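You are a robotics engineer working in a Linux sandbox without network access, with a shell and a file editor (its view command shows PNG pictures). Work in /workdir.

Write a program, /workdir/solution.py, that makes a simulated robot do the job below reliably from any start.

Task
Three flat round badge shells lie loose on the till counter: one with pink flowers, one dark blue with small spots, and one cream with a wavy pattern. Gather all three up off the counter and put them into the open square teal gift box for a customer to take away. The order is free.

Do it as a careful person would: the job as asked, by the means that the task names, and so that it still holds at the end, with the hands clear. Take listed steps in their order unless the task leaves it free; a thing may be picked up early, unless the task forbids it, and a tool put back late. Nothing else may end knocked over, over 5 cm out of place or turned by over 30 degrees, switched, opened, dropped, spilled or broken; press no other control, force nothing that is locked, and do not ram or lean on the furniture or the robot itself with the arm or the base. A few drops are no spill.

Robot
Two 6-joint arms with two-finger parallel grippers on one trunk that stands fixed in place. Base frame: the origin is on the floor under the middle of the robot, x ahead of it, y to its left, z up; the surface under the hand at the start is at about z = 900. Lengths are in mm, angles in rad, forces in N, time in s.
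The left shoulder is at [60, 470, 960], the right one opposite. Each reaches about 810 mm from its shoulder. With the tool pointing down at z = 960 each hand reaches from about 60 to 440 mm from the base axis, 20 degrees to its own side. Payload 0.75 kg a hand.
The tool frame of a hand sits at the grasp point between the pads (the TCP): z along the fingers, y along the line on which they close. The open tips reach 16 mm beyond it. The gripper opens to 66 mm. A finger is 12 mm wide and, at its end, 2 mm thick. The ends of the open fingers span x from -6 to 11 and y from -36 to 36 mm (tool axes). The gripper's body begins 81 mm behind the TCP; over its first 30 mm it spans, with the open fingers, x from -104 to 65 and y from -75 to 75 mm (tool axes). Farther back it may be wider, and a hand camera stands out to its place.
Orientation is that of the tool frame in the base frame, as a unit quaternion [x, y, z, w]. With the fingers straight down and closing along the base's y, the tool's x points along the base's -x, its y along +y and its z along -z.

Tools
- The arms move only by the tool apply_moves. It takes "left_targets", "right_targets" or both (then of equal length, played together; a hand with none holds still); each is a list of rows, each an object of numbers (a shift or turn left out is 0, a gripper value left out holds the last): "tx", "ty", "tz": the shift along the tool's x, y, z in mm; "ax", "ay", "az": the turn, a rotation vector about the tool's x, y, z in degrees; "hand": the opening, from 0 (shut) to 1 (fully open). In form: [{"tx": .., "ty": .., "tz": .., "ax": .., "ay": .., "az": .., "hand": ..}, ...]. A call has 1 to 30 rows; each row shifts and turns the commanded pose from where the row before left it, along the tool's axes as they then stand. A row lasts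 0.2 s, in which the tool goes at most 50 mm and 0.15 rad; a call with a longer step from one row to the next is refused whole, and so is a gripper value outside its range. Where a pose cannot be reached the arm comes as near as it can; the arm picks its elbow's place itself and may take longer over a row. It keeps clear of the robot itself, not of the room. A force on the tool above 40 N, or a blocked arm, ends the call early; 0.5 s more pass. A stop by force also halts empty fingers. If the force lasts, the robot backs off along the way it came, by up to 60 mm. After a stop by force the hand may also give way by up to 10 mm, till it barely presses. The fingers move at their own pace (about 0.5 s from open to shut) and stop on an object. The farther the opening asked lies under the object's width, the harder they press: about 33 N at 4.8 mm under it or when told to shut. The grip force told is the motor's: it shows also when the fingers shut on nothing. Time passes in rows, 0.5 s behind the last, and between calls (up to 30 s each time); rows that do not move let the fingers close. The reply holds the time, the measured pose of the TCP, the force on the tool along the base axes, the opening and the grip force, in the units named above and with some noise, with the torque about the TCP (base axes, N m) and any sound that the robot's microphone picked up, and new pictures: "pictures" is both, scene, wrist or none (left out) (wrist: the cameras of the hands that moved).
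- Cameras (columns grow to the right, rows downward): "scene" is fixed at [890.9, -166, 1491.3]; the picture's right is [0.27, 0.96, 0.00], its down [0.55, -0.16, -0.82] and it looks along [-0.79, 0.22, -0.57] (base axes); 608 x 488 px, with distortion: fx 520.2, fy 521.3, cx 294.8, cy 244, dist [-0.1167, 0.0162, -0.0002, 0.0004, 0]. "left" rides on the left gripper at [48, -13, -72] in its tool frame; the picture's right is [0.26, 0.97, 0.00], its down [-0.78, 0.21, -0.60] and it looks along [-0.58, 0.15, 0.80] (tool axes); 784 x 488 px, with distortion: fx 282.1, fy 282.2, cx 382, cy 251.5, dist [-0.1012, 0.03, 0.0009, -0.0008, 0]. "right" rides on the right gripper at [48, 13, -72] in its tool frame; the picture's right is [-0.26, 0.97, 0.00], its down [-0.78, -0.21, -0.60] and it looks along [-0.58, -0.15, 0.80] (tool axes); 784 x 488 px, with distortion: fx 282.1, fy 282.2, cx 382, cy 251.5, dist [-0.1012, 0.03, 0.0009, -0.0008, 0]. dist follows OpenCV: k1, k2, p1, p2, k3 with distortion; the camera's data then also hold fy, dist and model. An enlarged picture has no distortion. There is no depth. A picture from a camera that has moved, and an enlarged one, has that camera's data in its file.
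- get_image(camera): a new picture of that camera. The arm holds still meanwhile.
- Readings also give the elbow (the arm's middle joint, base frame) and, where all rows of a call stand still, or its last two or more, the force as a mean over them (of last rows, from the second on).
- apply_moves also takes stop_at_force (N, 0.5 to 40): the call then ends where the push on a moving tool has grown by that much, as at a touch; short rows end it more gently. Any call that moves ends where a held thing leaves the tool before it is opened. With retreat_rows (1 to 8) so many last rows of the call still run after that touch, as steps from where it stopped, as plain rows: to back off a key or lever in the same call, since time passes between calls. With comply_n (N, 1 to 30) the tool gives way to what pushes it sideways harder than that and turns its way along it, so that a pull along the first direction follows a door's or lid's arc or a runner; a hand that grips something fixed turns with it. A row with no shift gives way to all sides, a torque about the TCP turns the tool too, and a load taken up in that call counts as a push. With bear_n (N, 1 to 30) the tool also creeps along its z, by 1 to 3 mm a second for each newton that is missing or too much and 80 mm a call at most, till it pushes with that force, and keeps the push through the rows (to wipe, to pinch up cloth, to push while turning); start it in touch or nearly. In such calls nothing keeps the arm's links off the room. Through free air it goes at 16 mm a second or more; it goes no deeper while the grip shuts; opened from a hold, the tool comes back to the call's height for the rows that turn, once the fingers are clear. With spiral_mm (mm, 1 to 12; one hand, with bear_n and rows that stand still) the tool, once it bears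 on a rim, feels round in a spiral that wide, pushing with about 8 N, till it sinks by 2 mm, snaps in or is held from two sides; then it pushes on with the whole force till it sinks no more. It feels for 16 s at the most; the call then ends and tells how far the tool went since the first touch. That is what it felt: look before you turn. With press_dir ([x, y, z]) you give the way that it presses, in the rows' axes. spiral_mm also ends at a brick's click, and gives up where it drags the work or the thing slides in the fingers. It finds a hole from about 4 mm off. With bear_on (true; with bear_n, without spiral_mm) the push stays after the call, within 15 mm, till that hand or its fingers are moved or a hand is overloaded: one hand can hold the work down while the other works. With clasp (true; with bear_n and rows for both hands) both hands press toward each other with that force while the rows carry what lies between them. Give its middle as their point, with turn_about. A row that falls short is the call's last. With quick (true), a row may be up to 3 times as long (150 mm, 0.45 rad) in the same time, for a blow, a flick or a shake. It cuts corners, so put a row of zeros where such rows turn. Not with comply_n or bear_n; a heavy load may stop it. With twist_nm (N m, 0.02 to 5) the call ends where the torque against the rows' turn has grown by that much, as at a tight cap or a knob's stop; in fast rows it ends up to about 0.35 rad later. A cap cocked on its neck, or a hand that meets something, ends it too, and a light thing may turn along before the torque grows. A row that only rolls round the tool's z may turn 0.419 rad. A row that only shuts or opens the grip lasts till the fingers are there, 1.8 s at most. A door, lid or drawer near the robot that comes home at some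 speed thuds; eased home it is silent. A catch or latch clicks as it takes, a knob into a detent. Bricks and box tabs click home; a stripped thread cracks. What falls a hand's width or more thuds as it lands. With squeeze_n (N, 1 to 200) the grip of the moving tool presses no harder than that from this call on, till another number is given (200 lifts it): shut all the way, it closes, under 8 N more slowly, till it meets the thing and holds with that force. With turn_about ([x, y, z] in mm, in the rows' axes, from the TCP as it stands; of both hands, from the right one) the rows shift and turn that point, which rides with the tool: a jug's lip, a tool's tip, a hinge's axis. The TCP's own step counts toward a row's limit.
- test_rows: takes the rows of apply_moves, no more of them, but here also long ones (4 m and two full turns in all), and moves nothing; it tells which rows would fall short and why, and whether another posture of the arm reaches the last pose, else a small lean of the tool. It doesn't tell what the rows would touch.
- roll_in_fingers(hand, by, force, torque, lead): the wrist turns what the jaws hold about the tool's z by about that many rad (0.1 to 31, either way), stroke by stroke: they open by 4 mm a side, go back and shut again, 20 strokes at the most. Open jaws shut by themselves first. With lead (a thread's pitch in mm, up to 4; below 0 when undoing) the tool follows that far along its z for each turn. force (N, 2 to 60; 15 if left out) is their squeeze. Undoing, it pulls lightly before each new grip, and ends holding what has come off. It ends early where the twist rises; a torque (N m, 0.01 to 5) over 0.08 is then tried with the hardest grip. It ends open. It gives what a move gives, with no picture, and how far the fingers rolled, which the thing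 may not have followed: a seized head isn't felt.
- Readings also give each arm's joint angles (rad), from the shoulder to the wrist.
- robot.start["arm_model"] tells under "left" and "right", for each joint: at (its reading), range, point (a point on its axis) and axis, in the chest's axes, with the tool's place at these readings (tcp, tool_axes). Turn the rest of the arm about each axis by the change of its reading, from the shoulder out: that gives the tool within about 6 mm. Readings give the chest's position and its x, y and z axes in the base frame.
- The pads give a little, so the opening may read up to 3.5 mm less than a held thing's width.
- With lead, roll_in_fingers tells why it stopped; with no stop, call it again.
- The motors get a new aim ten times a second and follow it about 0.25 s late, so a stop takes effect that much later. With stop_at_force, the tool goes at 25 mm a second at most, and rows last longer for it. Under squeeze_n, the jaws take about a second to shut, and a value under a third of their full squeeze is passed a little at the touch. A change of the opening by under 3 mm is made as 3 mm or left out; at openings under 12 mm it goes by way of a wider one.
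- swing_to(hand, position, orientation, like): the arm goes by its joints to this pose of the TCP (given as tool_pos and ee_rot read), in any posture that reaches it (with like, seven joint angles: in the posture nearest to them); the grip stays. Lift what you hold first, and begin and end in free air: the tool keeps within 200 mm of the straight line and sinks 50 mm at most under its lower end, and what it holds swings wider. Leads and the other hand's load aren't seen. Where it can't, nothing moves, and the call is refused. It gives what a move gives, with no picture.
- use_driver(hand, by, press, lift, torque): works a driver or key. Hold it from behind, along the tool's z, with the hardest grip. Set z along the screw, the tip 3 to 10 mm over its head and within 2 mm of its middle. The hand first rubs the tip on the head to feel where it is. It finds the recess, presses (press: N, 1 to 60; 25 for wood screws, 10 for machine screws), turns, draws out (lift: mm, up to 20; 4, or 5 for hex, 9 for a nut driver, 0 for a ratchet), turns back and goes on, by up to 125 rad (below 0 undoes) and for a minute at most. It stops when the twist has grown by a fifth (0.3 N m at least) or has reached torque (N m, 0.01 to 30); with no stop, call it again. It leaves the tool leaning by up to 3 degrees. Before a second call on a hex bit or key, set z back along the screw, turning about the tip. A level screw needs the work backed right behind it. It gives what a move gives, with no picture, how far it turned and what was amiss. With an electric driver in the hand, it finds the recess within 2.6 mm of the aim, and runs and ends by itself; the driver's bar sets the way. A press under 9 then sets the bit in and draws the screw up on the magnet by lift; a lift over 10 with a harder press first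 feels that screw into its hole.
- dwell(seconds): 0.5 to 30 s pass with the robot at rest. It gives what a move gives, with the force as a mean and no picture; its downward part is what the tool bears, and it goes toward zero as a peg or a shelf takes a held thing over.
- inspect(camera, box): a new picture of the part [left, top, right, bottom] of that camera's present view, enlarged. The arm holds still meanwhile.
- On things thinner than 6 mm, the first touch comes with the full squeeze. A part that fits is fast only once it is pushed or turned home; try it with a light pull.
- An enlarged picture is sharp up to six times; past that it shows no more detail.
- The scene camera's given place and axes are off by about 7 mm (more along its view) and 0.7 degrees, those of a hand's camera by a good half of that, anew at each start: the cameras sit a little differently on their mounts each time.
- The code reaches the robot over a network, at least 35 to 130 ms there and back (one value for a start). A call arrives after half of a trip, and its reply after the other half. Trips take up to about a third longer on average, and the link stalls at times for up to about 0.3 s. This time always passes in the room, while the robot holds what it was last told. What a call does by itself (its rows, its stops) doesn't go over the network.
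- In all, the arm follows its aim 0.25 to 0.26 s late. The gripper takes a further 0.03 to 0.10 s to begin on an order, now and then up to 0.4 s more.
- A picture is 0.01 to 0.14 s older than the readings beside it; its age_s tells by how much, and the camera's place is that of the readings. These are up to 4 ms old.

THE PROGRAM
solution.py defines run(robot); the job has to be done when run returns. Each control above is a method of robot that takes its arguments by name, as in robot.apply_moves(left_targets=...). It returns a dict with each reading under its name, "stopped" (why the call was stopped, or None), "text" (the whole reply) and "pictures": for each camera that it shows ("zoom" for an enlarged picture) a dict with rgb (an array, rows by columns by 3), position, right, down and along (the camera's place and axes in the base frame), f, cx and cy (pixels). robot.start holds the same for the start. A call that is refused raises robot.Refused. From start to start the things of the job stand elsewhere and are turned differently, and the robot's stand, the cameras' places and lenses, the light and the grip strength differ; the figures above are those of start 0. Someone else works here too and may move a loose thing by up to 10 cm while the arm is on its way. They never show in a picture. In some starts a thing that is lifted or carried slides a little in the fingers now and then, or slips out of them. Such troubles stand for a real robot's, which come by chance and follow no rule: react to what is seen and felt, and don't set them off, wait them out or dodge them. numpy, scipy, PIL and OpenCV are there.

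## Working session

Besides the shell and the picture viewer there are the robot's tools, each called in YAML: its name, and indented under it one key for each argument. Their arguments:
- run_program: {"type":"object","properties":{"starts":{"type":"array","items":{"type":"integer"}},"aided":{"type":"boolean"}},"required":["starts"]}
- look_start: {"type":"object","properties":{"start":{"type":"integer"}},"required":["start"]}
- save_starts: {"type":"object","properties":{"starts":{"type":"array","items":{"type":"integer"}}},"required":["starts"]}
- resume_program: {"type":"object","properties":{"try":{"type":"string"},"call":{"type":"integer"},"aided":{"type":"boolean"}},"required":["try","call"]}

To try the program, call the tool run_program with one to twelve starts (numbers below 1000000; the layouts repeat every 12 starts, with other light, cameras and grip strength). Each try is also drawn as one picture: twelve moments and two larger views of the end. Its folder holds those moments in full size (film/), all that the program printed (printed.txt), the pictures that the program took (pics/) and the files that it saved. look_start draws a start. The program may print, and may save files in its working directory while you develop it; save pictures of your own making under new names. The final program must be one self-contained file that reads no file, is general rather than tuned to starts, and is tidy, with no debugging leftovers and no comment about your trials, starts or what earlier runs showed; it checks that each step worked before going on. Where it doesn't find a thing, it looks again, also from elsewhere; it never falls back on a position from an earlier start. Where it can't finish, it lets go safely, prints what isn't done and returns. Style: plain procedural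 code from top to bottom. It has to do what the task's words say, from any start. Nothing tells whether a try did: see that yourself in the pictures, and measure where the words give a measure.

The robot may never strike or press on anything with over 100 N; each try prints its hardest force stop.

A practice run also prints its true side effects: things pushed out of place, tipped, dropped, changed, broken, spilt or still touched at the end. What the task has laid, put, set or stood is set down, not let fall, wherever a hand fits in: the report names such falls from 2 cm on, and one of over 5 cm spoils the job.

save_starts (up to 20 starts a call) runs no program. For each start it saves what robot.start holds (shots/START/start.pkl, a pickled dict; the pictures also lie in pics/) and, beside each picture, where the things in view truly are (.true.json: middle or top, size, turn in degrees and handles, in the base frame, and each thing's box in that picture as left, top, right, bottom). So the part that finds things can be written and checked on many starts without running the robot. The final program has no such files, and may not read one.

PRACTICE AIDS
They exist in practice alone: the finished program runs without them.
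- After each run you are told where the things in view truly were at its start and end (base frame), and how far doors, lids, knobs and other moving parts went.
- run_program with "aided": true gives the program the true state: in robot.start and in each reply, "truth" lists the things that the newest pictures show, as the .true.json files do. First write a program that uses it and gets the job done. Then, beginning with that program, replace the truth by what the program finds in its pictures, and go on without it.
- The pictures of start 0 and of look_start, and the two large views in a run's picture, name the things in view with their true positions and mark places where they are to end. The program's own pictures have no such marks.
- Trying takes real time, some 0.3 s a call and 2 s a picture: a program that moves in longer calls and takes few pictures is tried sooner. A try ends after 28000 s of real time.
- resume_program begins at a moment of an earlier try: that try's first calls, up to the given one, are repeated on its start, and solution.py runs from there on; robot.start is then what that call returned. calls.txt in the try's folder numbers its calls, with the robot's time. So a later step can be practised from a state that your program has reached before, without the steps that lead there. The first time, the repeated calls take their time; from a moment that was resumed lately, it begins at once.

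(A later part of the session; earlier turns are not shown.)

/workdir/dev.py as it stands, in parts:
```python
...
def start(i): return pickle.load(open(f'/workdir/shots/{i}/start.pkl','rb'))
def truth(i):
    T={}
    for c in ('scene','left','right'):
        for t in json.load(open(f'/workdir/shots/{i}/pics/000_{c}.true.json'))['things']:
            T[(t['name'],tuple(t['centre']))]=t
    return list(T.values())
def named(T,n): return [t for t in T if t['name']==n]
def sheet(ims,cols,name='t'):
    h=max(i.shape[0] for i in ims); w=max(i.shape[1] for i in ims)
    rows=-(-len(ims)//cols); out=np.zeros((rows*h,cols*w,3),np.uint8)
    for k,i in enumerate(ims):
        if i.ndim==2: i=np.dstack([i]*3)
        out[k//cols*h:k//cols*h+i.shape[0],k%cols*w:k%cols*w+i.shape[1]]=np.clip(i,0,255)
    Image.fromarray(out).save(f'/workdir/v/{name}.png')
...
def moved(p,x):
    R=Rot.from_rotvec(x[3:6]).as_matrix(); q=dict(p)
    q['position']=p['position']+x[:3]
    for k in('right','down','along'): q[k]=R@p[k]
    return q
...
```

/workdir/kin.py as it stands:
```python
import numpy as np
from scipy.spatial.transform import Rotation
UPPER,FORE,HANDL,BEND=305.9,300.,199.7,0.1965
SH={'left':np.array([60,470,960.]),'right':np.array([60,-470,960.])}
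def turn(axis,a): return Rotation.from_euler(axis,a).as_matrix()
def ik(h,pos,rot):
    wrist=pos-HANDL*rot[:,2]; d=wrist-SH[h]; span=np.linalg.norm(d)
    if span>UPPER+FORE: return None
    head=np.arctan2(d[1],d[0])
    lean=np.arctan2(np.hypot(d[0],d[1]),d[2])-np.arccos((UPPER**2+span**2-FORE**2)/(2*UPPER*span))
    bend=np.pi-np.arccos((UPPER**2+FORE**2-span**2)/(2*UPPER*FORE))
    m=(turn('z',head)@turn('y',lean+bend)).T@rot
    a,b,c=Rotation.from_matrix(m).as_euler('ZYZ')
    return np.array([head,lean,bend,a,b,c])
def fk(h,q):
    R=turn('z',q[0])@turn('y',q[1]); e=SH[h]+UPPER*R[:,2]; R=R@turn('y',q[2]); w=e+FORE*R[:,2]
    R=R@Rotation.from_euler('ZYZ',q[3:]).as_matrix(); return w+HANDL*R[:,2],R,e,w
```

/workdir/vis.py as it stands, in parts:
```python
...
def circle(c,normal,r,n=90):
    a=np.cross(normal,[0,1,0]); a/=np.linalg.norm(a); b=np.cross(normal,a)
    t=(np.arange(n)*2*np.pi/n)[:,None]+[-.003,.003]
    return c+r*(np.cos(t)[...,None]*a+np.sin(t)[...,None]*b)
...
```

View /workdir/v/t.png

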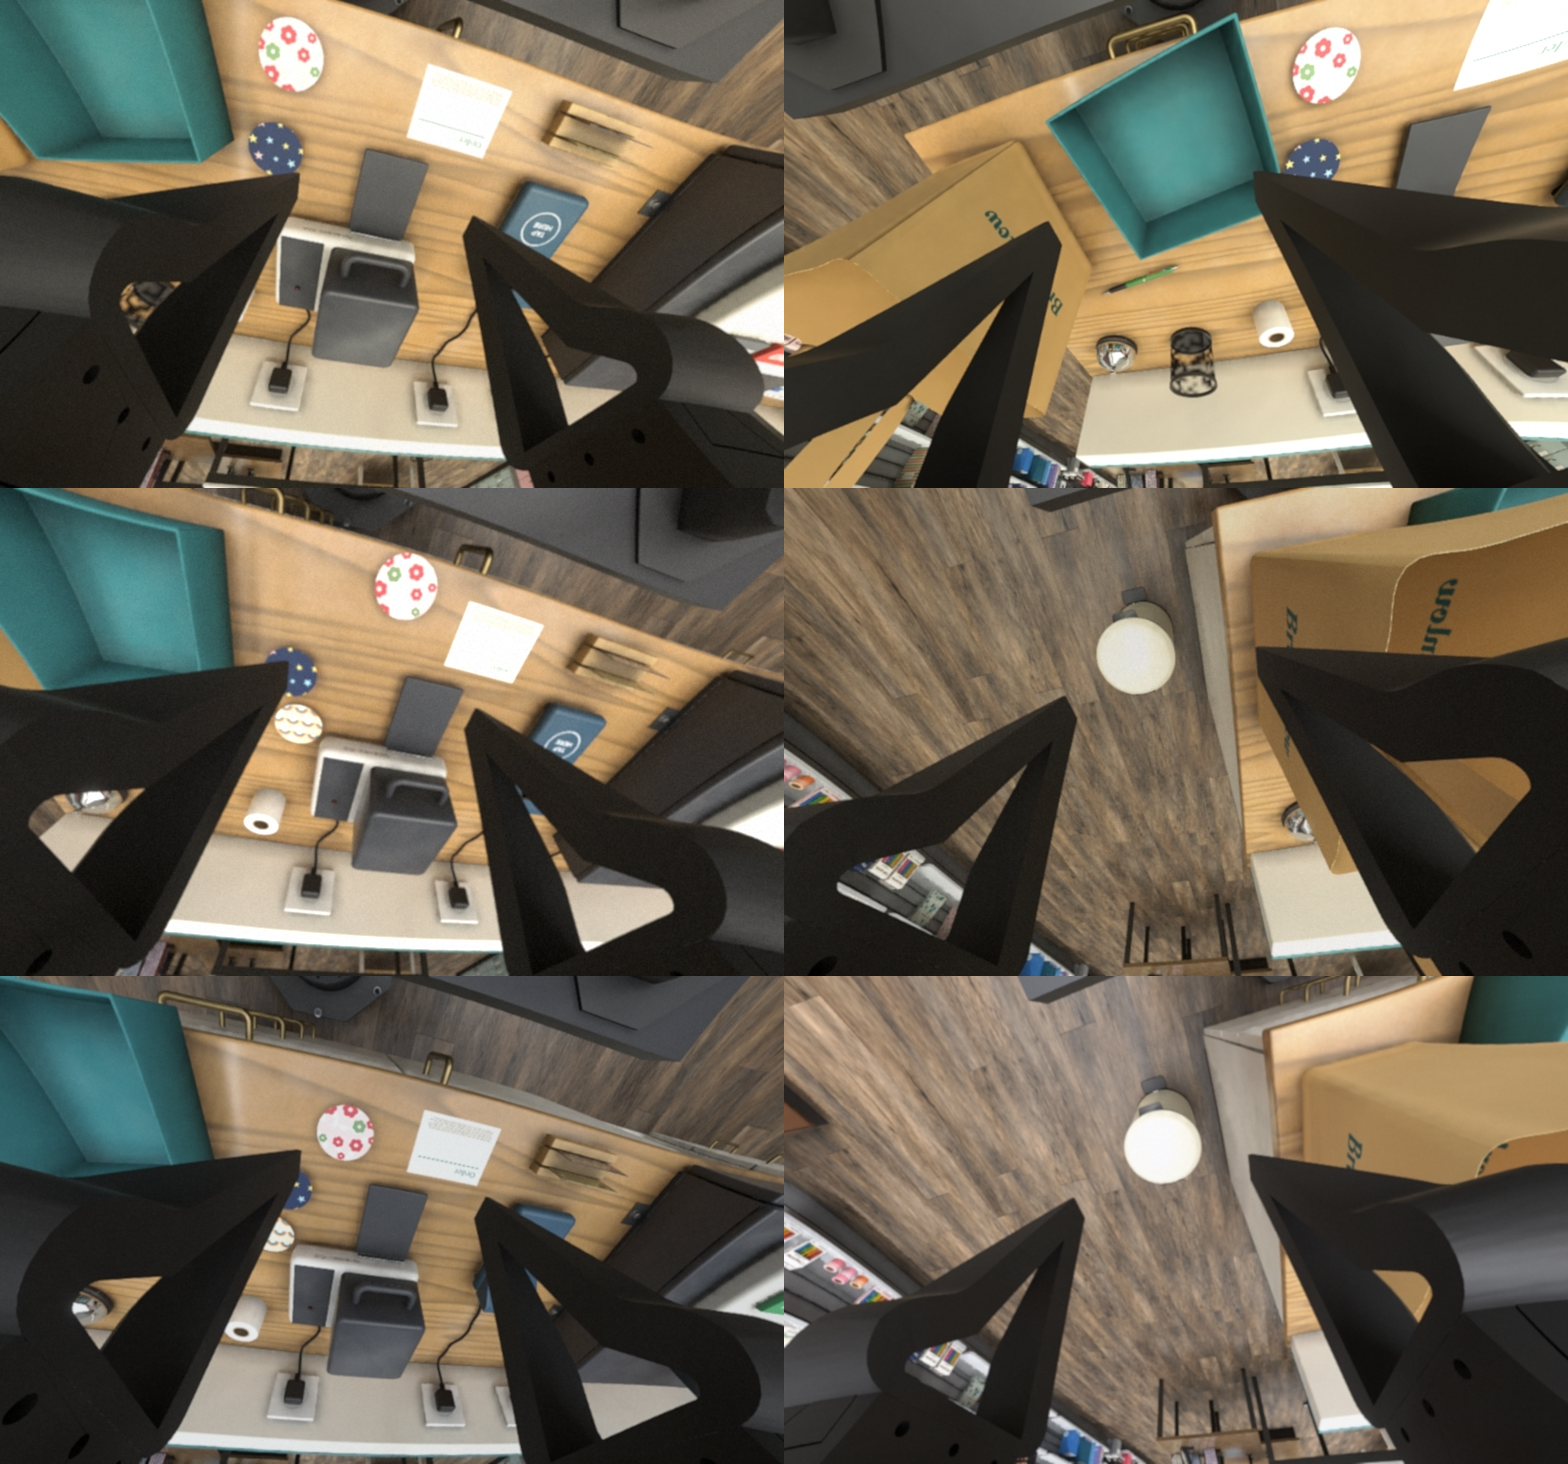

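```bash
mkdir -p /workdir/src && cd /workdir && cp solution.py exp005.py && cat > src/a_head.py <<'EOF'
"""Gather the three badge shells off the counter and lay them in the teal gift box.

Lengths are in mm and angles in rad. All places are kept as the scene camera sees them, and
each arm is lined up with that frame through its own hand camera.
"""
import itertools

import cv2
import numpy as np
from scipy import ndimage
from scipy.optimize import least_squares
from scipy.spatial.transform import Rotation

HANDS = ("left", "right")
UP = np.array([0.0, 0.0, 1.0])

# The counter, and the part of it that is searched (lower and upper corner).
COUNTER = 900.0
AREA = np.array([[150.0, -480.0], [720.0, 480.0]])

# A badge: its shell, and the printed face that stands out a little over it.
KINDS = ("flowered", "dark blue", "cream")
SHELL_RADIUS, SHELL_HEIGHT = 29.0, 7.0
FACE_RADIUS, FACE_HEIGHT = 33.0, 5.0

# The tall things, as blocks (lower and upper corner) about the middle of their foot.
BOX_HALF, BOX_HEIGHT, BOX_WALL = 85.0, 80.0, 3.0
SHAPES = {
    "box": dict(paint="teal", symmetry=np.pi / 2, blocks=[[(-85, -85, 0), (85, 85, 80)]]),
    "bag": dict(paint="kraft", symmetry=np.pi, blocks=[[(-100, -55, 0), (100, 55, 221)]]),
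    "printer": dict(paint="grey", symmetry=2 * np.pi,
                    blocks=[[(-75, -95, 0), (75, 95, 50)], [(-69, -22, 50), (69, 94, 136)],
                            [(-189, -4, 0), (-75, 76, 13)]]),
}
SOLIDS = {
    "box": [[(-85, -85, 0), (-82, 85, 80)], [(82, -85, 0), (85, 85, 80)],
            [(-85, -85, 0), (85, -82, 80)], [(-85, 82, 0), (85, 85, 80)]],
    "bag": SHAPES["bag"]["blocks"] + [[(-42, -58, 221), (42, 58, 341)]],
    "printer": SHAPES["printer"]["blocks"] + [[(-103, 0, 93), (-69, 70, 109)]],
}

# The arms. Joints: waist, shoulder, elbow, forearm roll, wrist pitch, wrist roll.
SHOULDERS = {"left": np.array([60.0, 470.0, 960.0]), "right": np.array([60.0, -470.0, 960.0])}
UPPER_ARM, FOREARM, HAND_LENGTH = 305.9, 300.0, 199.7
FULL_OPENING = 66.0
TIP = np.array([1.5, 0.0, 16.0])  # midway between the fingertips, tool axes
EOF
cat > src/b_geom.py <<'EOF'


# ---------------------------------------------------------------- geometry

def turn(axis, angle):
    return Rotation.from_euler(axis, angle).as_matrix()


def spin(vector):
    return Rotation.from_rotvec(vector).as_matrix()


def spin_between(a, b):
    """The rotation vector, in base axes, that turns orientation a into b."""
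    return Rotation.from_matrix(b @ a.T).as_rotvec()


def unit(v):
    return v / (np.linalg.norm(v, axis=-1, keepdims=True) + 1e-12)


def tool_axes(heading, lean=0.0):
    """Fingers down with level tips, leaning toward the heading and closing across it."""
    return turn("z", heading) @ turn("y", -lean) @ np.diag([-1.0, 1.0, -1.0])


def to_world(place, points):
    """Points of a thing that stands on the counter at place = (x, y, turn)."""
    return np.asarray(points, float) @ turn("z", place[2]).T + [place[0], place[1], COUNTER]


def to_local(place, points):
    return (np.asarray(points, float) - [place[0], place[1], COUNTER]) @ turn("z", place[2])


def solve_joints(hand, pos, rot):
    """Joint angles for a tool pose; beyond the arm's reach they point toward it."""
    reach = pos - HAND_LENGTH * rot[:, 2] - SHOULDERS[hand]
    span = np.clip(np.linalg.norm(reach), 50.0, UPPER_ARM + FOREARM - 1.0)
    waist = np.arctan2(reach[1], reach[0])
    shoulder = (np.arctan2(np.hypot(reach[0], reach[1]), reach[2])
                - np.arccos((UPPER_ARM ** 2 + span ** 2 - FOREARM ** 2) / (2 * UPPER_ARM * span)))
    elbow = np.arccos((span ** 2 - UPPER_ARM ** 2 - FOREARM ** 2) / (2 * UPPER_ARM * FOREARM))
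    m = (turn("z", waist) @ turn("y", shoulder + elbow)).T @ rot
    return np.array([waist, shoulder, elbow, np.arctan2(m[1, 2], m[0, 2]),
                     np.arccos(np.clip(m[2, 2], -1, 1)), np.arctan2(m[2, 1], -m[2, 0])])


def link_frames(hand, joints):
    """The poses of the upper arm, the forearm and the tool; z runs along each."""
    upper = turn("z", joints[0]) @ turn("y", joints[1])
    fore = upper @ turn("y", joints[2])
    tool = fore @ turn("ZYZ", joints[3:])
    elbow = SHOULDERS[hand] + UPPER_ARM * upper[:, 2]
    tcp = elbow + FOREARM * fore[:, 2] + HAND_LENGTH * tool[:, 2]
    return (SHOULDERS[hand], upper), (elbow, fore), (tcp, tool)


def prism(front, back, spacing):
    """Points on a prism between two rectangles, each given as (x0, x1, y0, y1, z)."""
    front, back = np.array(front, float), np.array(back, float)
    points = []
    for share in np.linspace(0, 1, int(abs(front[4] - back[4]) / spacing) + 2):
        x0, x1, y0, y1, z = front + share * (back - front)
        xs = np.linspace(x0, x1, int(abs(x1 - x0) / spacing) + 2)
        ys = np.linspace(y0, y1, int(abs(y1 - y0) / spacing) + 2)
        points += [(x, y, z) for x in xs for y in ys
                   if share == 0 or x in (x0, x1) or y in (y0, y1)]
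    return np.array(points)


def gripper_parts(hand):
    """The open gripper in tool axes: two fingers, then its body, camera and wrist."""
    side = 1 if hand == "right" else -1
    finger = prism((-3.5, 6.5, 33, 35, 16), (-25, 23, 38, 61, -45), 7)
    slide = prism((-22, 22, 38, 62, -45), (-18, 20, 38, 62, -81), 10)
    return [finger, finger * [1, -1, 1], slide, slide * [1, -1, 1],
            prism((-22, 24, -75, 75, -81), (-22, 24, -75, 75, -100), 12),
            prism((-104, 34, -24, 24, -88), (-104, 34, -24, 24, -135), 16),
            prism((44, 65, 3 * side, 26 * side, -70), (30, 65, 3 * side, 26 * side, -95), 10),
            prism((-30, 30, -35, 35, -135), (-35, 35, -35, 35, -225), 30)]


GRIPPERS = {hand: gripper_parts(hand) for hand in HANDS}
UPPER_PART = prism((-35, 25, -35, 35, 0), (-75, 25, -35, 35, UPPER_ARM + 20), 30)
FORE_PART = prism((-28, 28, -35, 35, -20), (-28, 28, -35, 35, FOREARM + 20), 25)


def arm_parts(hand, pos, rot):
    """Point sets that outline the gripper's parts and, last, the two links."""
    upper, fore, _ = link_frames(hand, solve_joints(hand, pos, rot))
    return ([part @ rot.T + pos for part in GRIPPERS[hand]]
            + [FORE_PART @ fore[1].T + fore[0], UPPER_PART @ upper[1].T + upper[0]])
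EOF
cat > src/c_pics.py <<'EOF'


# ---------------------------------------------------------------- pictures

def tones(rgb):
    """Brightness, red against green and green against blue, as logarithms."""
    log = np.log(rgb + 25.0)
    return np.stack([log.mean(-1), 1.5 * (log[..., 0] - log[..., 1]),
                     1.5 * (log[..., 1] - log[..., 2])], -1).astype(np.float32)


def make_view(picture):
    axes = np.column_stack([picture["right"], picture["down"], picture["along"]])
    rgb = np.asarray(picture["rgb"], np.float32)
    return dict(rgb=rgb, free=np.ones(rgb.shape[:2], np.float32),
                pos=np.array(picture["position"], float),
                axes=Rotation.from_matrix(axes).as_matrix(),
                focal=np.array([picture["f"], picture.get("fy", picture["f"])]),
                mid=np.array([picture["cx"], picture["cy"]]),
                dist=np.array(picture.get("dist", np.zeros(5)), float))


def project(view, points):
    p = (np.asarray(points, float) - view["pos"]) @ view["axes"]
    depth = np.maximum(p[..., 2], 1e-3)
    x, y = p[..., 0] / depth, p[..., 1] / depth
    r2 = np.minimum(x * x + y * y, 4.0)
    k1, k2, p1, p2, k3 = view["dist"]
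    gain = 1 + r2 * (k1 + r2 * (k2 + r2 * k3))
    uv = np.stack([x * gain + 2 * p1 * x * y + p2 * (r2 + 2 * x * x),
                   y * gain + p1 * (r2 + 2 * y * y) + 2 * p2 * x * y], -1)
    return np.clip(uv * view["focal"] + view["mid"], -5e3, 5e3)


def sample(image, uv):
    """The image's values at these pixels, and zero outside of it."""
    flat = uv.reshape(-1, uv.shape[-2], 2).astype(np.float32)
    return cv2.remap(image, flat, None, cv2.INTER_LINEAR).reshape(uv.shape[:-1] + image.shape[2:])


def cover(view, parts, border):
    """Mark what these convex parts hide, and the picture's own edge, as not free."""
    free = np.zeros_like(view["free"])
    free[2:-2, 2:-2] = view["free"][2:-2, 2:-2]
    for part in parts:
        ahead = part[(part - view["pos"]) @ view["axes"][:, 2] > 12]
        if len(ahead) > 3:
            hull = cv2.convexHull(np.int32(project(view, ahead)))
            cv2.fillConvexPoly(free, hull, 0)
            cv2.polylines(free, [hull], True, 0, 2 * border)
    return dict(view, free=free)


def top_view(view, height, corners, step):
    """The level plane at this height as seen from above: tones, what is free, the points."""
    x, y = np.meshgrid(np.arange(corners[0][0], corners[1][0], step),
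                       np.arange(corners[0][1], corners[1][1], step), indexing="ij")
    points = np.dstack([x, y, np.full(x.shape, height)])
    uv = project(view, points)
    return tones(sample(view["rgb"], uv)), sample(view["free"], uv) > 0.99, points


def edge_field(tone, free):
    """For each pixel, the direction across its edge as a doubled angle; weak edges fade."""
    du, dv = np.gradient(cv2.GaussianBlur(tone, (0, 0), 1.0), axis=(1, 0))
    uu, uv, vv = [(a * b).sum(-1) * free for a, b in ((du, du), (du, dv), (dv, dv))]
    return (np.dstack([uu - vv, 2 * uv]) / (uu + vv + 0.025 ** 2)[..., None]).astype(np.float32)


def line_pieces(a, b, count):
    """Very short pieces (pairs of points) spread along the line from a to b."""
    shares = ((np.arange(count) + 0.5) / count)[:, None, None] + [[-0.002], [0.002]]
    return np.asarray(a, float) + shares * (np.asarray(b, float) - a)


def ring_pieces(centre, slope=(0.0, 0.0), count=90):
    """Pieces round the edge of a badge's face."""
    normal = unit(np.array([slope[0], slope[1], 1.0]))
    first = unit(np.cross(normal, [0, 1, 0]))
    angles = (np.arange(count) * 2 * np.pi / count)[:, None, None] + [[-0.003], [0.003]]
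    return centre + FACE_RADIUS * (np.cos(angles) * first + np.sin(angles) * np.cross(normal, first))


def block_pieces(blocks, spacing):
    """Pieces along the blocks' edges, and the normals of the two faces that meet at each."""
    pieces, normals = [], []
    for block in np.array(blocks, float):
        for axis, i, j in itertools.product(range(3), (0, 1), (0, 1)):
            first, second = (axis + 1) % 3, (axis + 2) % 3
            ends = block.copy()
            ends[:, first], ends[:, second] = block[i, first], block[j, second]
            count = max(1, round((block[1, axis] - block[0, axis]) / spacing))
            pieces.append(line_pieces(*ends, count))
            normals += [[np.eye(3)[first] * (2 * i - 1), np.eye(3)[second] * (2 * j - 1)]] * count
    return np.vstack(pieces), np.array(normals)


def piece_pixels(view, pieces):
    """Where the pieces show in the picture, and the direction across each."""
    uv = project(view, pieces)
    along = unit(uv[..., 1, :] - uv[..., 0, :])
    return uv.mean(-2), np.stack([along[..., 1], -along[..., 0]], -1)


def find_edges(view, uv, across, width):
    """The clearest edge within this many pixels across each piece, and whether there is one."""
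    steps = np.arange(-width - 1.5, width + 1.6, 0.5)
    line = uv[:, None] + steps[:, None] * across[:, None]
    along = (across[:, ::-1] * [-1, 1])[:, None]
    profile = tones(np.mean([sample(view["rgb"], line + k * along) for k in (-1, 0, 1)], 0))
    slope = 2 * np.linalg.norm(
        ndimage.gaussian_filter1d(profile, 1.6, axis=1, order=1, mode="nearest"), axis=2)
    slope *= sample(view["free"], line) > 0.99
    before, here, after = slope[:, :-2], slope[:, 1:-1], slope[:, 2:]
    peak = (here >= before) & (here >= after) & (before > 0) & (after > 0) & (here > 0.02)
    best = np.argmax(peak * np.sqrt(here) * (1 - 0.5 * (steps[1:-1] / (width + 1.5)) ** 2), axis=1)
    row = np.arange(len(uv))
    a, b, c = before[row, best], here[row, best], after[row, best]
    offset = steps[best + 1] + 0.25 * (a - c) / np.minimum(a - 2 * b + c, -1e-9) * peak[row, best]
    return uv + offset[:, None] * across, peak[row, best]


def fit_outline(view, outline, spread, widths):
    """Fit outline(x), a set of pieces, to the picture's edges; x is expected within spread.

    Gives x, the share of the pieces in sight that lie on an edge, and the share in sight.
    """
    spread = np.asarray(spread, float)
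    x = np.zeros(len(spread))
    for width in widths:
        uv, across = piece_pixels(view, outline(x))
        hits, found = find_edges(view, uv, across, width)

        def gaps(x):
            return ((project(view, outline(x).mean(-2)) - hits) * across).sum(-1)[found]

        def costs(x):
            misses = gaps(x) / max(0.4, width / 8)
            return np.r_[np.sign(misses) * np.sqrt(np.log1p(misses ** 2)), x / spread]

        x = least_squares(costs, x, x_scale=spread, max_nfev=15).x
    in_sight = sample(view["free"], uv) > 0.99
    return x, (abs(gaps(x)) < 1.2).sum() / max(in_sight.sum(), 1), in_sight.mean()
EOF
cat > src/d_find.py <<'EOF'


# ---------------------------------------------------------------- finding things

def counter_tone(view):
    """The tones of the bare wood, which is the commonest warm colour on the counter."""
    tone, free, _ = top_view(view, COUNTER, [[250, -250], [600, 300]], 5.0)
    warm = tone[free & (tone[..., 1] > -0.1) & (tone[..., 2] > 0.17)]
    return np.median(warm, axis=0) if len(warm) > 50 else np.array([5.3, 0.24, 0.35])


def paint_map(view, paint):
    """How well each pixel fits a colour, from 0 to 1."""
    tone = tones(cv2.GaussianBlur(view["rgb"], (0, 0), 1.0))
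    red, yellow, wood = tone[..., 1], tone[..., 2], counter_tone(view)
    fit = {"teal": np.minimum(-0.3 - red, 0.2 - abs(yellow)),
           "kraft": np.minimum(red, yellow - wood[2] - 0.1),
           "grey": np.minimum(red + 0.25, wood[2] - 0.12 - yellow)}[paint]
    return np.clip(0.5 + 6 * fit, 0, 1).astype(np.float32)


def seen_pieces(view, name, place, spacing=10):
    """Pieces, in the thing's own axes, along those of its edges that face the camera."""
    pieces, normals = block_pieces(SHAPES[name]["blocks"], spacing)
    sight = to_local(place, view["pos"]) - pieces[:, :1]
    return pieces[((sight * normals).sum(-1) > 0).any(-1)]


def match_shape(view, name, places, paint, edges):
    """How well the thing's colour and edges fit the picture at each of these places."""
    pieces, normals = block_pieces(SHAPES[name]["blocks"], 45)
    inner = np.vstack([0.9 * block_pieces([block], 60)[0][:, 0] + 0.1 * np.mean(block, axis=0)
                       for block in SHAPES[name]["blocks"]])
    scores = np.zeros(len(places))
    for angle in np.unique(places[:, 2]):
        these = places[:, 2] == angle
        shifts = (places[these] * [1, 1, 0])[:, None]
        turned = to_world([0, 0, angle], pieces) + shifts[:, None]
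        facing = np.einsum("npk,pfk->npf", view["pos"] - turned[:, :, 0],
                           normals @ turn("z", angle).T).max(-1) > 0
        uv, across = piece_pixels(view, turned)
        field = sample(edges, uv)
        agree = (field[..., 0] * (across[..., 0] ** 2 - across[..., 1] ** 2)
                 + field[..., 1] * 2 * across[..., 0] * across[..., 1])
        colour = sample(paint, project(view, to_world([0, 0, angle], inner) + shifts))
        scores[these] = colour.mean(1) + (agree * facing).sum(1) / facing.sum(1)
    return scores


def find_thing(view, name, near=None):
    """The place (x, y, turn) of the box, bag or printer, or None if it doesn't show clearly."""
    paint = paint_map(view, SHAPES[name]["paint"])
    contrast = (paint - 0.6 * ndimage.uniform_filter(paint, 151) - 0.15) * view["free"]
    edges = edge_field(tones(view["rgb"]), view["free"])
    corners = AREA if near is None else near[:2] + np.array([[-120], [121]])
    places = np.array(list(itertools.product(
        np.arange(corners[0, 0], corners[1, 0], 24.0), np.arange(corners[0, 1], corners[1, 1], 24.0),
        np.arange(0, SHAPES[name]["symmetry"] - 0.01, np.pi / 12))))
    around = np.array(list(itertools.product((-1, 0, 1), repeat=3))) * [1, 1, 1 / 96]
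    for step in (12, 6, 3, 3, 1.5):
        blurred = cv2.GaussianBlur(edges, (0, 0), step / 2) * np.sqrt(1 + step / 3)
        scores = match_shape(view, name, places, contrast, blurred.astype(np.float32))
        best = places[np.argsort(-scores)[:80]]
        places = np.unique((best[:, None] + step * around).reshape(-1, 3).round(4), axis=0)
    pieces = seen_pieces(view, name, best[0])
    x, on_edge, in_sight = fit_outline(view, lambda x: to_world(best[0] + x, pieces),
                                       [4, 4, 0.04], (4, 3, 2))
    return best[0] + x, scores.max(), on_edge, in_sight
EOF
cat > build.sh <<'EOF'
#!/bin/sh
cd /workdir && cat src/[a-z]_*.py > ${1:-sol.py}
EOF
chmod +x build.sh; ./build.sh
cat > t10.py <<'EOF'
from dev import *
from sol import *
import time,sys
SH={3:(50,-50),10:(50,50),11:(0,-50)}
def rp(r,h): return np.array(r[h+'_tool_pos']),Rotation.from_quat(r[h+'_ee_rot']).as_matrix()
ims=[]
for i in map(int,sys.argv[1:]) if sys.argv[1:] else range(40):
    s=start(i); v=make_view(s['pictures']['scene']); v=cover(v,[p for h in HANDS for p in arm_parts(h,*rp(s,h))],3)
    b=named(truth(i),'open gift box')[0]; sh=np.array(SH.get(i%12,(0,0)))
    T=dict(box=np.r_[b['centre'][:2],np.radians(b['yaw'])],bag=np.r_[sh+[380,-320],0],printer=np.r_[sh+[550,170],0])
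    im=np.uint8(v['rgb']*(.6+.4*v['free'][...,None])).copy(); t=time.time(); out=''
    for n in T:
        p,sc,on,vis=find_thing(v,n); d=p-T[n]; sy=SHAPES[n]['symmetry']; d[2]=np.degrees((d[2]+sy/2)%sy-sy/2)
        out+=' | %s %4.0f %4.0f %4.0f sc %.2f on %.2f vis %.2f'%(n[:3],*d,sc,on,vis)
        for u in project(v,to_world(p,seen_pieces(v,n,p))[:,0]): cv2.circle(im,np.int32(u),1,(255,0,255),-1)
    print('%2d'%i,out,'%.1fs'%(time.time()-t),flush=True); ims.append(im)
sheet(ims[:6],3)
EOF
python t10.py
```

```text
 0  | box    3    4   -0 sc 1.57 on 0.69 vis 1.00 | bag    5    6    1 sc 1.06 on 0.82 vis 0.82 | pri    8    1   -1 sc 0.78 on 0.44 vis 0.96 1.5s
 1  | box   19   10    0 sc 1.62 on 0.64 vis 1.00 | bag   21   19   -0 sc 1.05 on 0.72 vis 1.00 | pri -408 -500  -38 sc 0.70 on 0.27 vis 0.93 1.5s
 2  | box   -1   -9    0 sc 1.68 on 0.84 vis 1.00 | bag  -13  -10    4 sc 0.99 on 0.49 vis 0.96 | pri    3   -5    0 sc 1.06 on 0.47 vis 1.00 1.4s
 3  | box    7   -6    1 sc 1.81 on 0.90 vis 1.00 | bag    9   -4    0 sc 0.98 on 0.60 vis 0.86 | pri    3   -0    0 sc 1.09 on 0.53 vis 1.00 1.4s
 4  | box   -3    9   -1 sc 1.65 on 0.71 vis 1.00 | bag   -0   14    0 sc 1.13 on 0.85 vis 1.00 | pri -411 -465  -42 sc 0.69 on 0.24 vis 0.89 1.5s
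 5  | box   -7   11    1 sc 1.68 on 0.60 vis 1.00 | bag   -7   17   -2 sc 1.12 on 0.83 vis 0.94 | pri   -8    9    0 sc 0.98 on 0.28 vis 1.00 1.4s
 6  | box   -8   -1   -0 sc 1.71 on 0.97 vis 1.00 | bag   -7   -4   -0 sc 0.67 on 0.57 vis 0.77 | pri    1    3    0 sc 0.62 on 0.48 vis 0.53 1.5s
 7  | box   -6  -13   -2 sc 1.05 on 0.52 vis 0.85 | bag  131   84  -48 sc 0.36 on 0.37 vis 0.64 | pri   -6  -26   -3 sc 1.07 on 0.49 vis 1.00 1.4s
 8  | box    8  -16    1 sc 1.63 on 0.94 vis 1.00 | bag   11  -13    0 sc 1.25 on 0.68 vis 0.94 | pri    4  -10   -1 sc 0.97 on 0.37 vis 1.00 1.4s
 9  | box   10    0    1 sc 1.77 on 0.99 vis 1.00 | bag   16    4   -0 sc 1.27 on 0.55 vis 1.00 | pri -373 -400  -67 sc 0.80 on 0.24 vis 1.00 1.5s
10  | box   13   -6   -0 sc 1.62 on 0.60 vis 1.00 | bag   14   -3    0 sc 1.47 on 0.58 vis 1.00 | pri -339 -703   14 sc 0.77 on 0.55 vis 0.95 1.4s
11  | box    4    5    0 sc 1.76 on 0.63 vis 1.00 | bag    7    7    0 sc 1.54 on 0.69 vis 1.00 | pri   -4    6   -0 sc 0.89 on 0.53 vis 1.00 1.4s
12  | box   -1   -3    1 sc 1.70 on 1.00 vis 1.00 | bag    3   -1    0 sc 0.96 on 0.61 vis 0.80 | pri -422 -423  -65 sc 0.76 on 0.26 vis 1.00 1.5s
13  | box   -6   10    1 sc 1.67 on 0.61 vis 1.00 | bag   -4   14   -1 sc 1.10 on 0.60 vis 0.93 | pri   -4    7   -1 sc 0.80 on 0.39 vis 0.87 1.5s
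14  | box   -2   86   -7 sc 0.74 on 0.46 vis 1.00 | bag    5   77    0 sc 0.84 on 0.38 vis 1.00 | pri    2  -10   -1 sc 1.29 on 0.52 vis 1.00 1.5s
15  | box   -4   -1    1 sc 1.32 on 0.74 vis 1.00 | bag   -1   -1    2 sc 1.07 on 0.59 vis 0.87 | pri  -50   45  -87 sc 0.90 on 0.40 vis 1.00 1.5s
16  | box    7  -13    1 sc 1.70 on 0.79 vis 1.00 | bag   14  -12    2 sc 1.05 on 0.67 vis 1.00 | pri -426 -537  -37 sc 0.74 on 0.42 vis 0.90 1.5s
17  | box    3    6    0 sc 1.69 on 0.77 vis 1.00 | bag    5    1    3 sc 0.96 on 0.48 vis 0.89 | pri    9    9    0 sc 0.73 on 0.41 vis 0.71 1.5s
18  | box    2   -8    1 sc 1.78 on 0.90 vis 1.00 | bag   24  -18   24 sc 0.64 on 0.68 vis 0.74 | pri    6   -3    3 sc 0.78 on 0.53 vis 0.56 1.4s
19  | box   12  -11    1 sc 1.71 on 0.73 vis 1.00 | bag   16   -7    1 sc 1.45 on 0.70 vis 1.00 | pri   12   -9    1 sc 0.71 on 0.56 vis 0.56 1.5s
20  | box   -6  -10    0 sc 1.66 on 0.98 vis 1.00 | bag   -6   -8   -0 sc 1.30 on 0.67 vis 1.00 | pri   -3   -6   -2 sc 1.00 on 0.33 vis 1.00 1.4s
21  | box   25   -5    1 sc 1.69 on 0.67 vis 1.00 | bag   25   -6    2 sc 1.26 on 0.66 vis 0.95 | pri   21   -2    2 sc 0.89 on 0.48 vis 0.87 1.4s
22  | box   -3    8    2 sc 0.69 on 0.37 vis 1.00 | bag    4    1    2 sc 1.03 on 0.47 vis 0.89 | pri   -4   24    3 sc 0.92 on 0.54 vis 0.85 1.4s
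23  | box    1  -19    1 sc 1.65 on 0.90 vis 1.00 | bag    4  -20    0 sc 0.76 on 0.56 vis 0.69 | pri    2  -13   -0 sc 0.93 on 0.51 vis 0.85 1.4s
24  | box  -13    0   -1 sc 1.71 on 0.68 vis 1.00 | bag  -17   -6   -1 sc 0.97 on 0.53 vis 0.93 | pri   -4    4   -0 sc 0.73 on 0.45 vis 0.65 1.4s
25  | box  -19    4   -0 sc 1.67 on 0.88 vis 1.00 | bag  -18    0   -1 sc 0.82 on 0.52 vis 0.91 | pri  -12   -3   -1 sc 0.75 on 0.43 vis 0.77 1.4s
26  | box    0    5    0 sc 1.05 on 0.53 vis 1.00 | bag    0    7    0 sc 1.27 on 0.65 vis 0.94 | pri -349 -618  -12 sc 0.75 on 0.48 vis 0.95 1.4s
27  | box   15   -3    2 sc 1.71 on 0.57 vis 1.00 | bag   19    3    1 sc 0.99 on 0.74 vis 1.00 | pri -398 -483   57 sc 0.70 on 0.41 vis 0.94 1.5s
28  | box   -2  -12    1 sc 1.74 on 0.74 vis 1.00 | bag    1   -7   -0 sc 1.43 on 0.64 vis 1.00 | pri   -6   -9    2 sc 0.70 on 0.33 vis 0.77 1.5s
29  | box   -8    3    0 sc 1.66 on 0.83 vis 1.00 | bag   -3    1    2 sc 1.17 on 0.59 vis 0.92 | pri   -8    8    1 sc 0.82 on 0.39 vis 0.99 1.5s
30  | box   21    8    0 sc 1.72 on 0.59 vis 1.00 | bag   23   15   -0 sc 1.34 on 0.84 vis 0.96 | pri   18    6    1 sc 1.05 on 0.45 vis 1.00 1.4s
31  | box   12  -11    1 sc 1.53 on 0.94 vis 1.00 | bag   16  -12    2 sc 1.15 on 0.53 vis 1.00 | pri -413 -504  -44 sc 0.80 on 0.27 vis 0.96 1.5s
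32  | box    8   14   -0 sc 1.70 on 0.73 vis 1.00 | bag    6   21   -1 sc 0.98 on 0.77 vis 0.91 | pri -407 -455  -43 sc 0.73 on 0.30 vis 0.95 1.4s
33  | box    5   -3   -1 sc 1.78 on 0.60 vis 1.00 | bag    7    2   -0 sc 1.47 on 0.75 vis 1.00 | pri    9   -1    1 sc 0.68 on 0.57 vis 0.53 1.4s
34  | box   -3    0   -2 sc 1.74 on 0.80 vis 1.00 | bag   -1    2   -1 sc 1.30 on 0.58 vis 1.00 | pri -456 -383  -82 sc 0.74 on 0.30 vis 1.00 1.4s
35  | box   -5   17    0 sc 1.67 on 0.92 vis 1.00 | bag   12   33   -7 sc 1.06 on 0.57 vis 0.99 | pri   -2   19   -0 sc 0.70 on 0.47 vis 0.58 1.5s
36  | box   -4   12    1 sc 1.81 on 0.94 vis 1.00 | bag   -1   15   -1 sc 1.32 on 0.58 vis 1.00 | pri   -6   15   -0 sc 1.11 on 0.50 vis 1.00 1.4s
37  | box   21   -0    1 sc 1.47 on 0.63 vis 1.00 | bag   25   11    0 sc 0.94 on 0.76 vis 0.90 | pri -398 -433  -59 sc 0.77 on 0.23 vis 1.00 1.5s
38  | box   -9   -6    1 sc 1.69 on 0.91 vis 1.00 | bag   -6   -2   -0 sc 1.30 on 0.58 vis 1.00 | pri  -12    2    2 sc 0.80 on 0.39 vis 0.78 1.5s
39  | box   -8    2    1 sc 1.22 on 0.55 vis 1.00 | bag   -3    5    1 sc 1.14 on 0.71 vis 0.84 | pri  -10    2    2 sc 1.00 on 0.48 vis 1.00 1.5s
```

```bash
cd /workdir && python t10.py 14 22 26 15 18 7
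```

```text
14  | box   -2   86   -7 sc 0.74 on 0.46 vis 1.00 | bag    5   77    0 sc 0.84 on 0.38 vis 1.00 | pri    2  -10   -1 sc 1.29 on 0.52 vis 1.00 1.5s
22  | box   -3    8    2 sc 0.69 on 0.37 vis 1.00 | bag    4    1    2 sc 1.03 on 0.47 vis 0.89 | pri   -4   24    3 sc 0.92 on 0.54 vis 0.85 1.4s
26  | box    0    5    0 sc 1.05 on 0.53 vis 1.00 | bag    0    7    0 sc 1.27 on 0.65 vis 0.94 | pri -349 -618  -12 sc 0.75 on 0.48 vis 0.95 1.5s
15  | box   -4   -1    1 sc 1.32 on 0.74 vis 1.00 | bag   -1   -1    2 sc 1.07 on 0.59 vis 0.87 | pri  -50   45  -87 sc 0.90 on 0.40 vis 1.00 1.5s
18  | box    2   -8    1 sc 1.78 on 0.90 vis 1.00 | bag   24  -18   24 sc 0.64 on 0.68 vis 0.74 | pri    6   -3    3 sc 0.78 on 0.53 vis 0.56 1.4s
 7  | box   -6  -13   -2 sc 1.05 on 0.52 vis 0.85 | bag  131   84  -48 sc 0.36 on 0.37 vis 0.64 | pri   -6  -26   -3 sc 1.07 on 0.49 vis 1.00 1.4s
```

View /workdir/v/t.png

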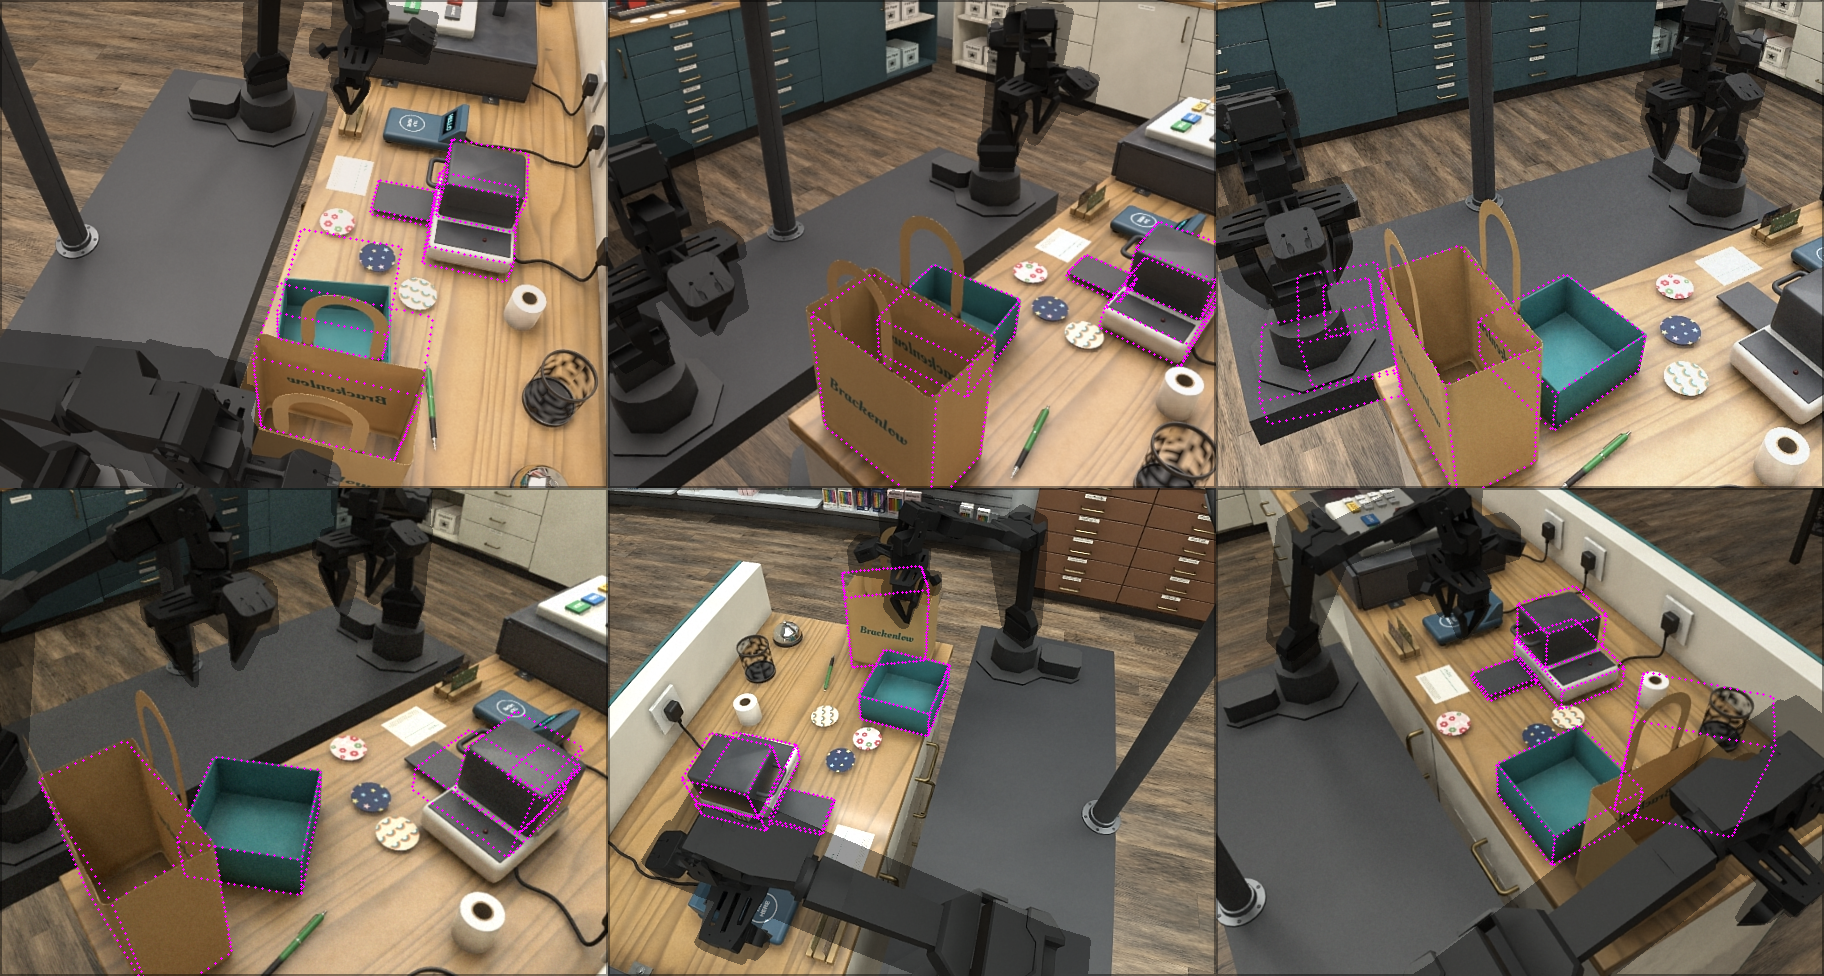

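```bash
cd /workdir && cat > t11.py <<'EOF'
from dev import *
from sol import *
def rp(r,h): return np.array(r[h+'_tool_pos']),Rotation.from_quat(r[h+'_ee_rot']).as_matrix()
s=start(0); ims=[]
M={}
for h in HANDS:
    v=make_view(s['pictures'][h]); p,R=rp(s,h); v['pos']=R.T@(v['pos']-p); v['axes']=R.T@v['axes']
    v=cover(v,GRIPPERS[h][:4],4); M[h]=v; ims.append(v['rgb']*(.5+.5*v['free'][...,None])+(1-v['free'][...,None])*[60,0,0])
sheet(ims,2)
G=np.mgrid[240:550:15,-90:230:15].reshape(2,-1).T; G=np.c_[G,np.full(len(G),905.)]
G=G[~((G[:,0]>450)&(G[:,1]>70))]
box=np.mgrid[240:460:20,-260:-30:20,900:981:80].reshape(3,-1).T.astype(float)
bag=np.mgrid[280:481:50,-370:-260:50,900:1122:55].reshape(3,-1).T.astype(float); bag=bag[(bag[:,0]==280)|(bag[:,1]>-280)]
pr=to_world([550,170,0],block_pieces(SHAPES['printer']['blocks'],30)[0][:,0])
for h,xs,ys in(('left',(260,300,340),(80,120,160)),('right',(220,250,280),(-60,-100,-140))):
    out=[]
    for x,y,z,hd,ln in itertools.product(xs,ys,(1160,1200,1240),range(-60,61,15),(0,8,16,24)):
        p=np.array([x,y,z],float); R=tool_axes(np.radians(hd),np.radians(ln)); q=solve_joints(h,p,R)
        span=np.linalg.norm(p-HAND_LENGTH*R[:,2]-SHOULDERS[h])
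        if span>590 or q[4]>2.12: continue
        v=dict(M[h],pos=p+R@M[h]['pos'],axes=R@M[h]['axes'])
        f=[sample(v['free'],project(v,P)).mean() for P in(G,box,bag,pr)]
        out.append((f[0]+(.3*f[1]+.3*f[3] if h=='left' else f[1]+.3*f[2]),x,y,z,hd,ln,span,q[4],*f))
    out.sort(reverse=True); print(np.array(out[:14]))
EOF
python t11.py
```

```text
[[   1.47  260.    160.   1240.    -60.     16.    566.85    1.91    0.96    0.73    0.43    0.97]
 [   1.46  260.    160.   1240.    -15.     16.    576.      2.01    0.9     0.88    0.34    0.98]
 [   1.46  260.    120.   1200.    -60.     16.    554.75    1.77    0.93    0.76    0.51    0.99]
 [   1.45  260.    120.   1240.    -60.     16.    586.43    1.97    0.91    0.81    0.49    0.99]
 [   1.43  260.    160.   1200.    -60.     16.    534.      1.74    0.96    0.68    0.44    0.89]
 [   1.43  260.    160.   1200.    -60.     24.    511.17    1.55    0.91    0.77    0.43    0.98]
 [   1.43  260.    160.   1240.    -30.     16.    570.74    1.95    0.97    0.7     0.33    0.84]
 [   1.43  260.    120.   1200.    -60.      8.    576.62    1.98    0.95    0.74    0.57    0.86]
 [   1.42  260.    160.   1240.    -30.     24.    550.66    1.77    0.85    0.93    0.51    0.96]
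 [   1.42  260.     80.   1160.    -15.     16.    562.48    1.78    0.98    0.77    0.26    0.7 ]
 [   1.42  260.    160.   1240.    -60.     24.    544.69    1.71    0.88    0.85    0.43    0.96]
 [   1.41  260.    160.   1160.    -60.     24.    478.64    1.41    0.93    0.69    0.43    0.93]
 [   1.41  260.    120.   1240.    -45.     16.    587.76    1.99    0.94    0.7     0.17    0.88]
 [   1.41  260.    160.   1200.    -30.     24.    517.52    1.62    0.89    0.84    0.38    0.89]]
[[   2.2   220.   -140.   1240.     15.     16.    577.81    2.05    0.95    1.      0.83    0.24]
 [   2.19  250.   -100.   1200.     15.     16.    576.09    1.92    0.97    1.      0.74    0.28]
 [   2.18  250.   -140.   1240.     15.     16.    584.1     2.05    0.97    0.95    0.86    0.27]
 [   2.17  220.   -100.   1160.     15.     24.    524.11    1.65    0.97    0.99    0.69    0.32]
 [   2.17  250.   -140.   1200.     15.     16.    552.28    1.86    0.93    1.      0.77    0.21]
 [   2.16  220.    -60.   1160.     15.     24.    551.55    1.7     0.98    0.99    0.63    0.43]
 [   2.15  220.   -140.   1160.     15.     24.    498.37    1.61    0.95    0.99    0.69    0.21]
 [   2.14  220.   -140.   1240.     15.     24.    562.11    1.91    0.91    0.95    0.91    0.49]
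 [   2.13  220.   -140.   1200.     15.     24.    529.69    1.75    0.94    0.95    0.8     0.36]
 [   2.13  220.   -140.   1240.     30.     16.    571.72    1.98    0.87    1.      0.89    0.52]
 [   2.13  220.    -60.   1200.     15.     24.    580.      1.87    0.94    0.95    0.77    0.56]
 [   2.13  220.   -100.   1200.     15.     24.    553.97    1.79    0.94    0.95    0.77    0.47]
 [   2.13  220.   -100.   1240.     15.     24.    585.05    1.98    0.91    0.95    0.89    0.54]
 [   2.13  220.   -100.   1200.     15.     16.    569.71    1.92    0.92    0.99    0.74    0.33]]
```

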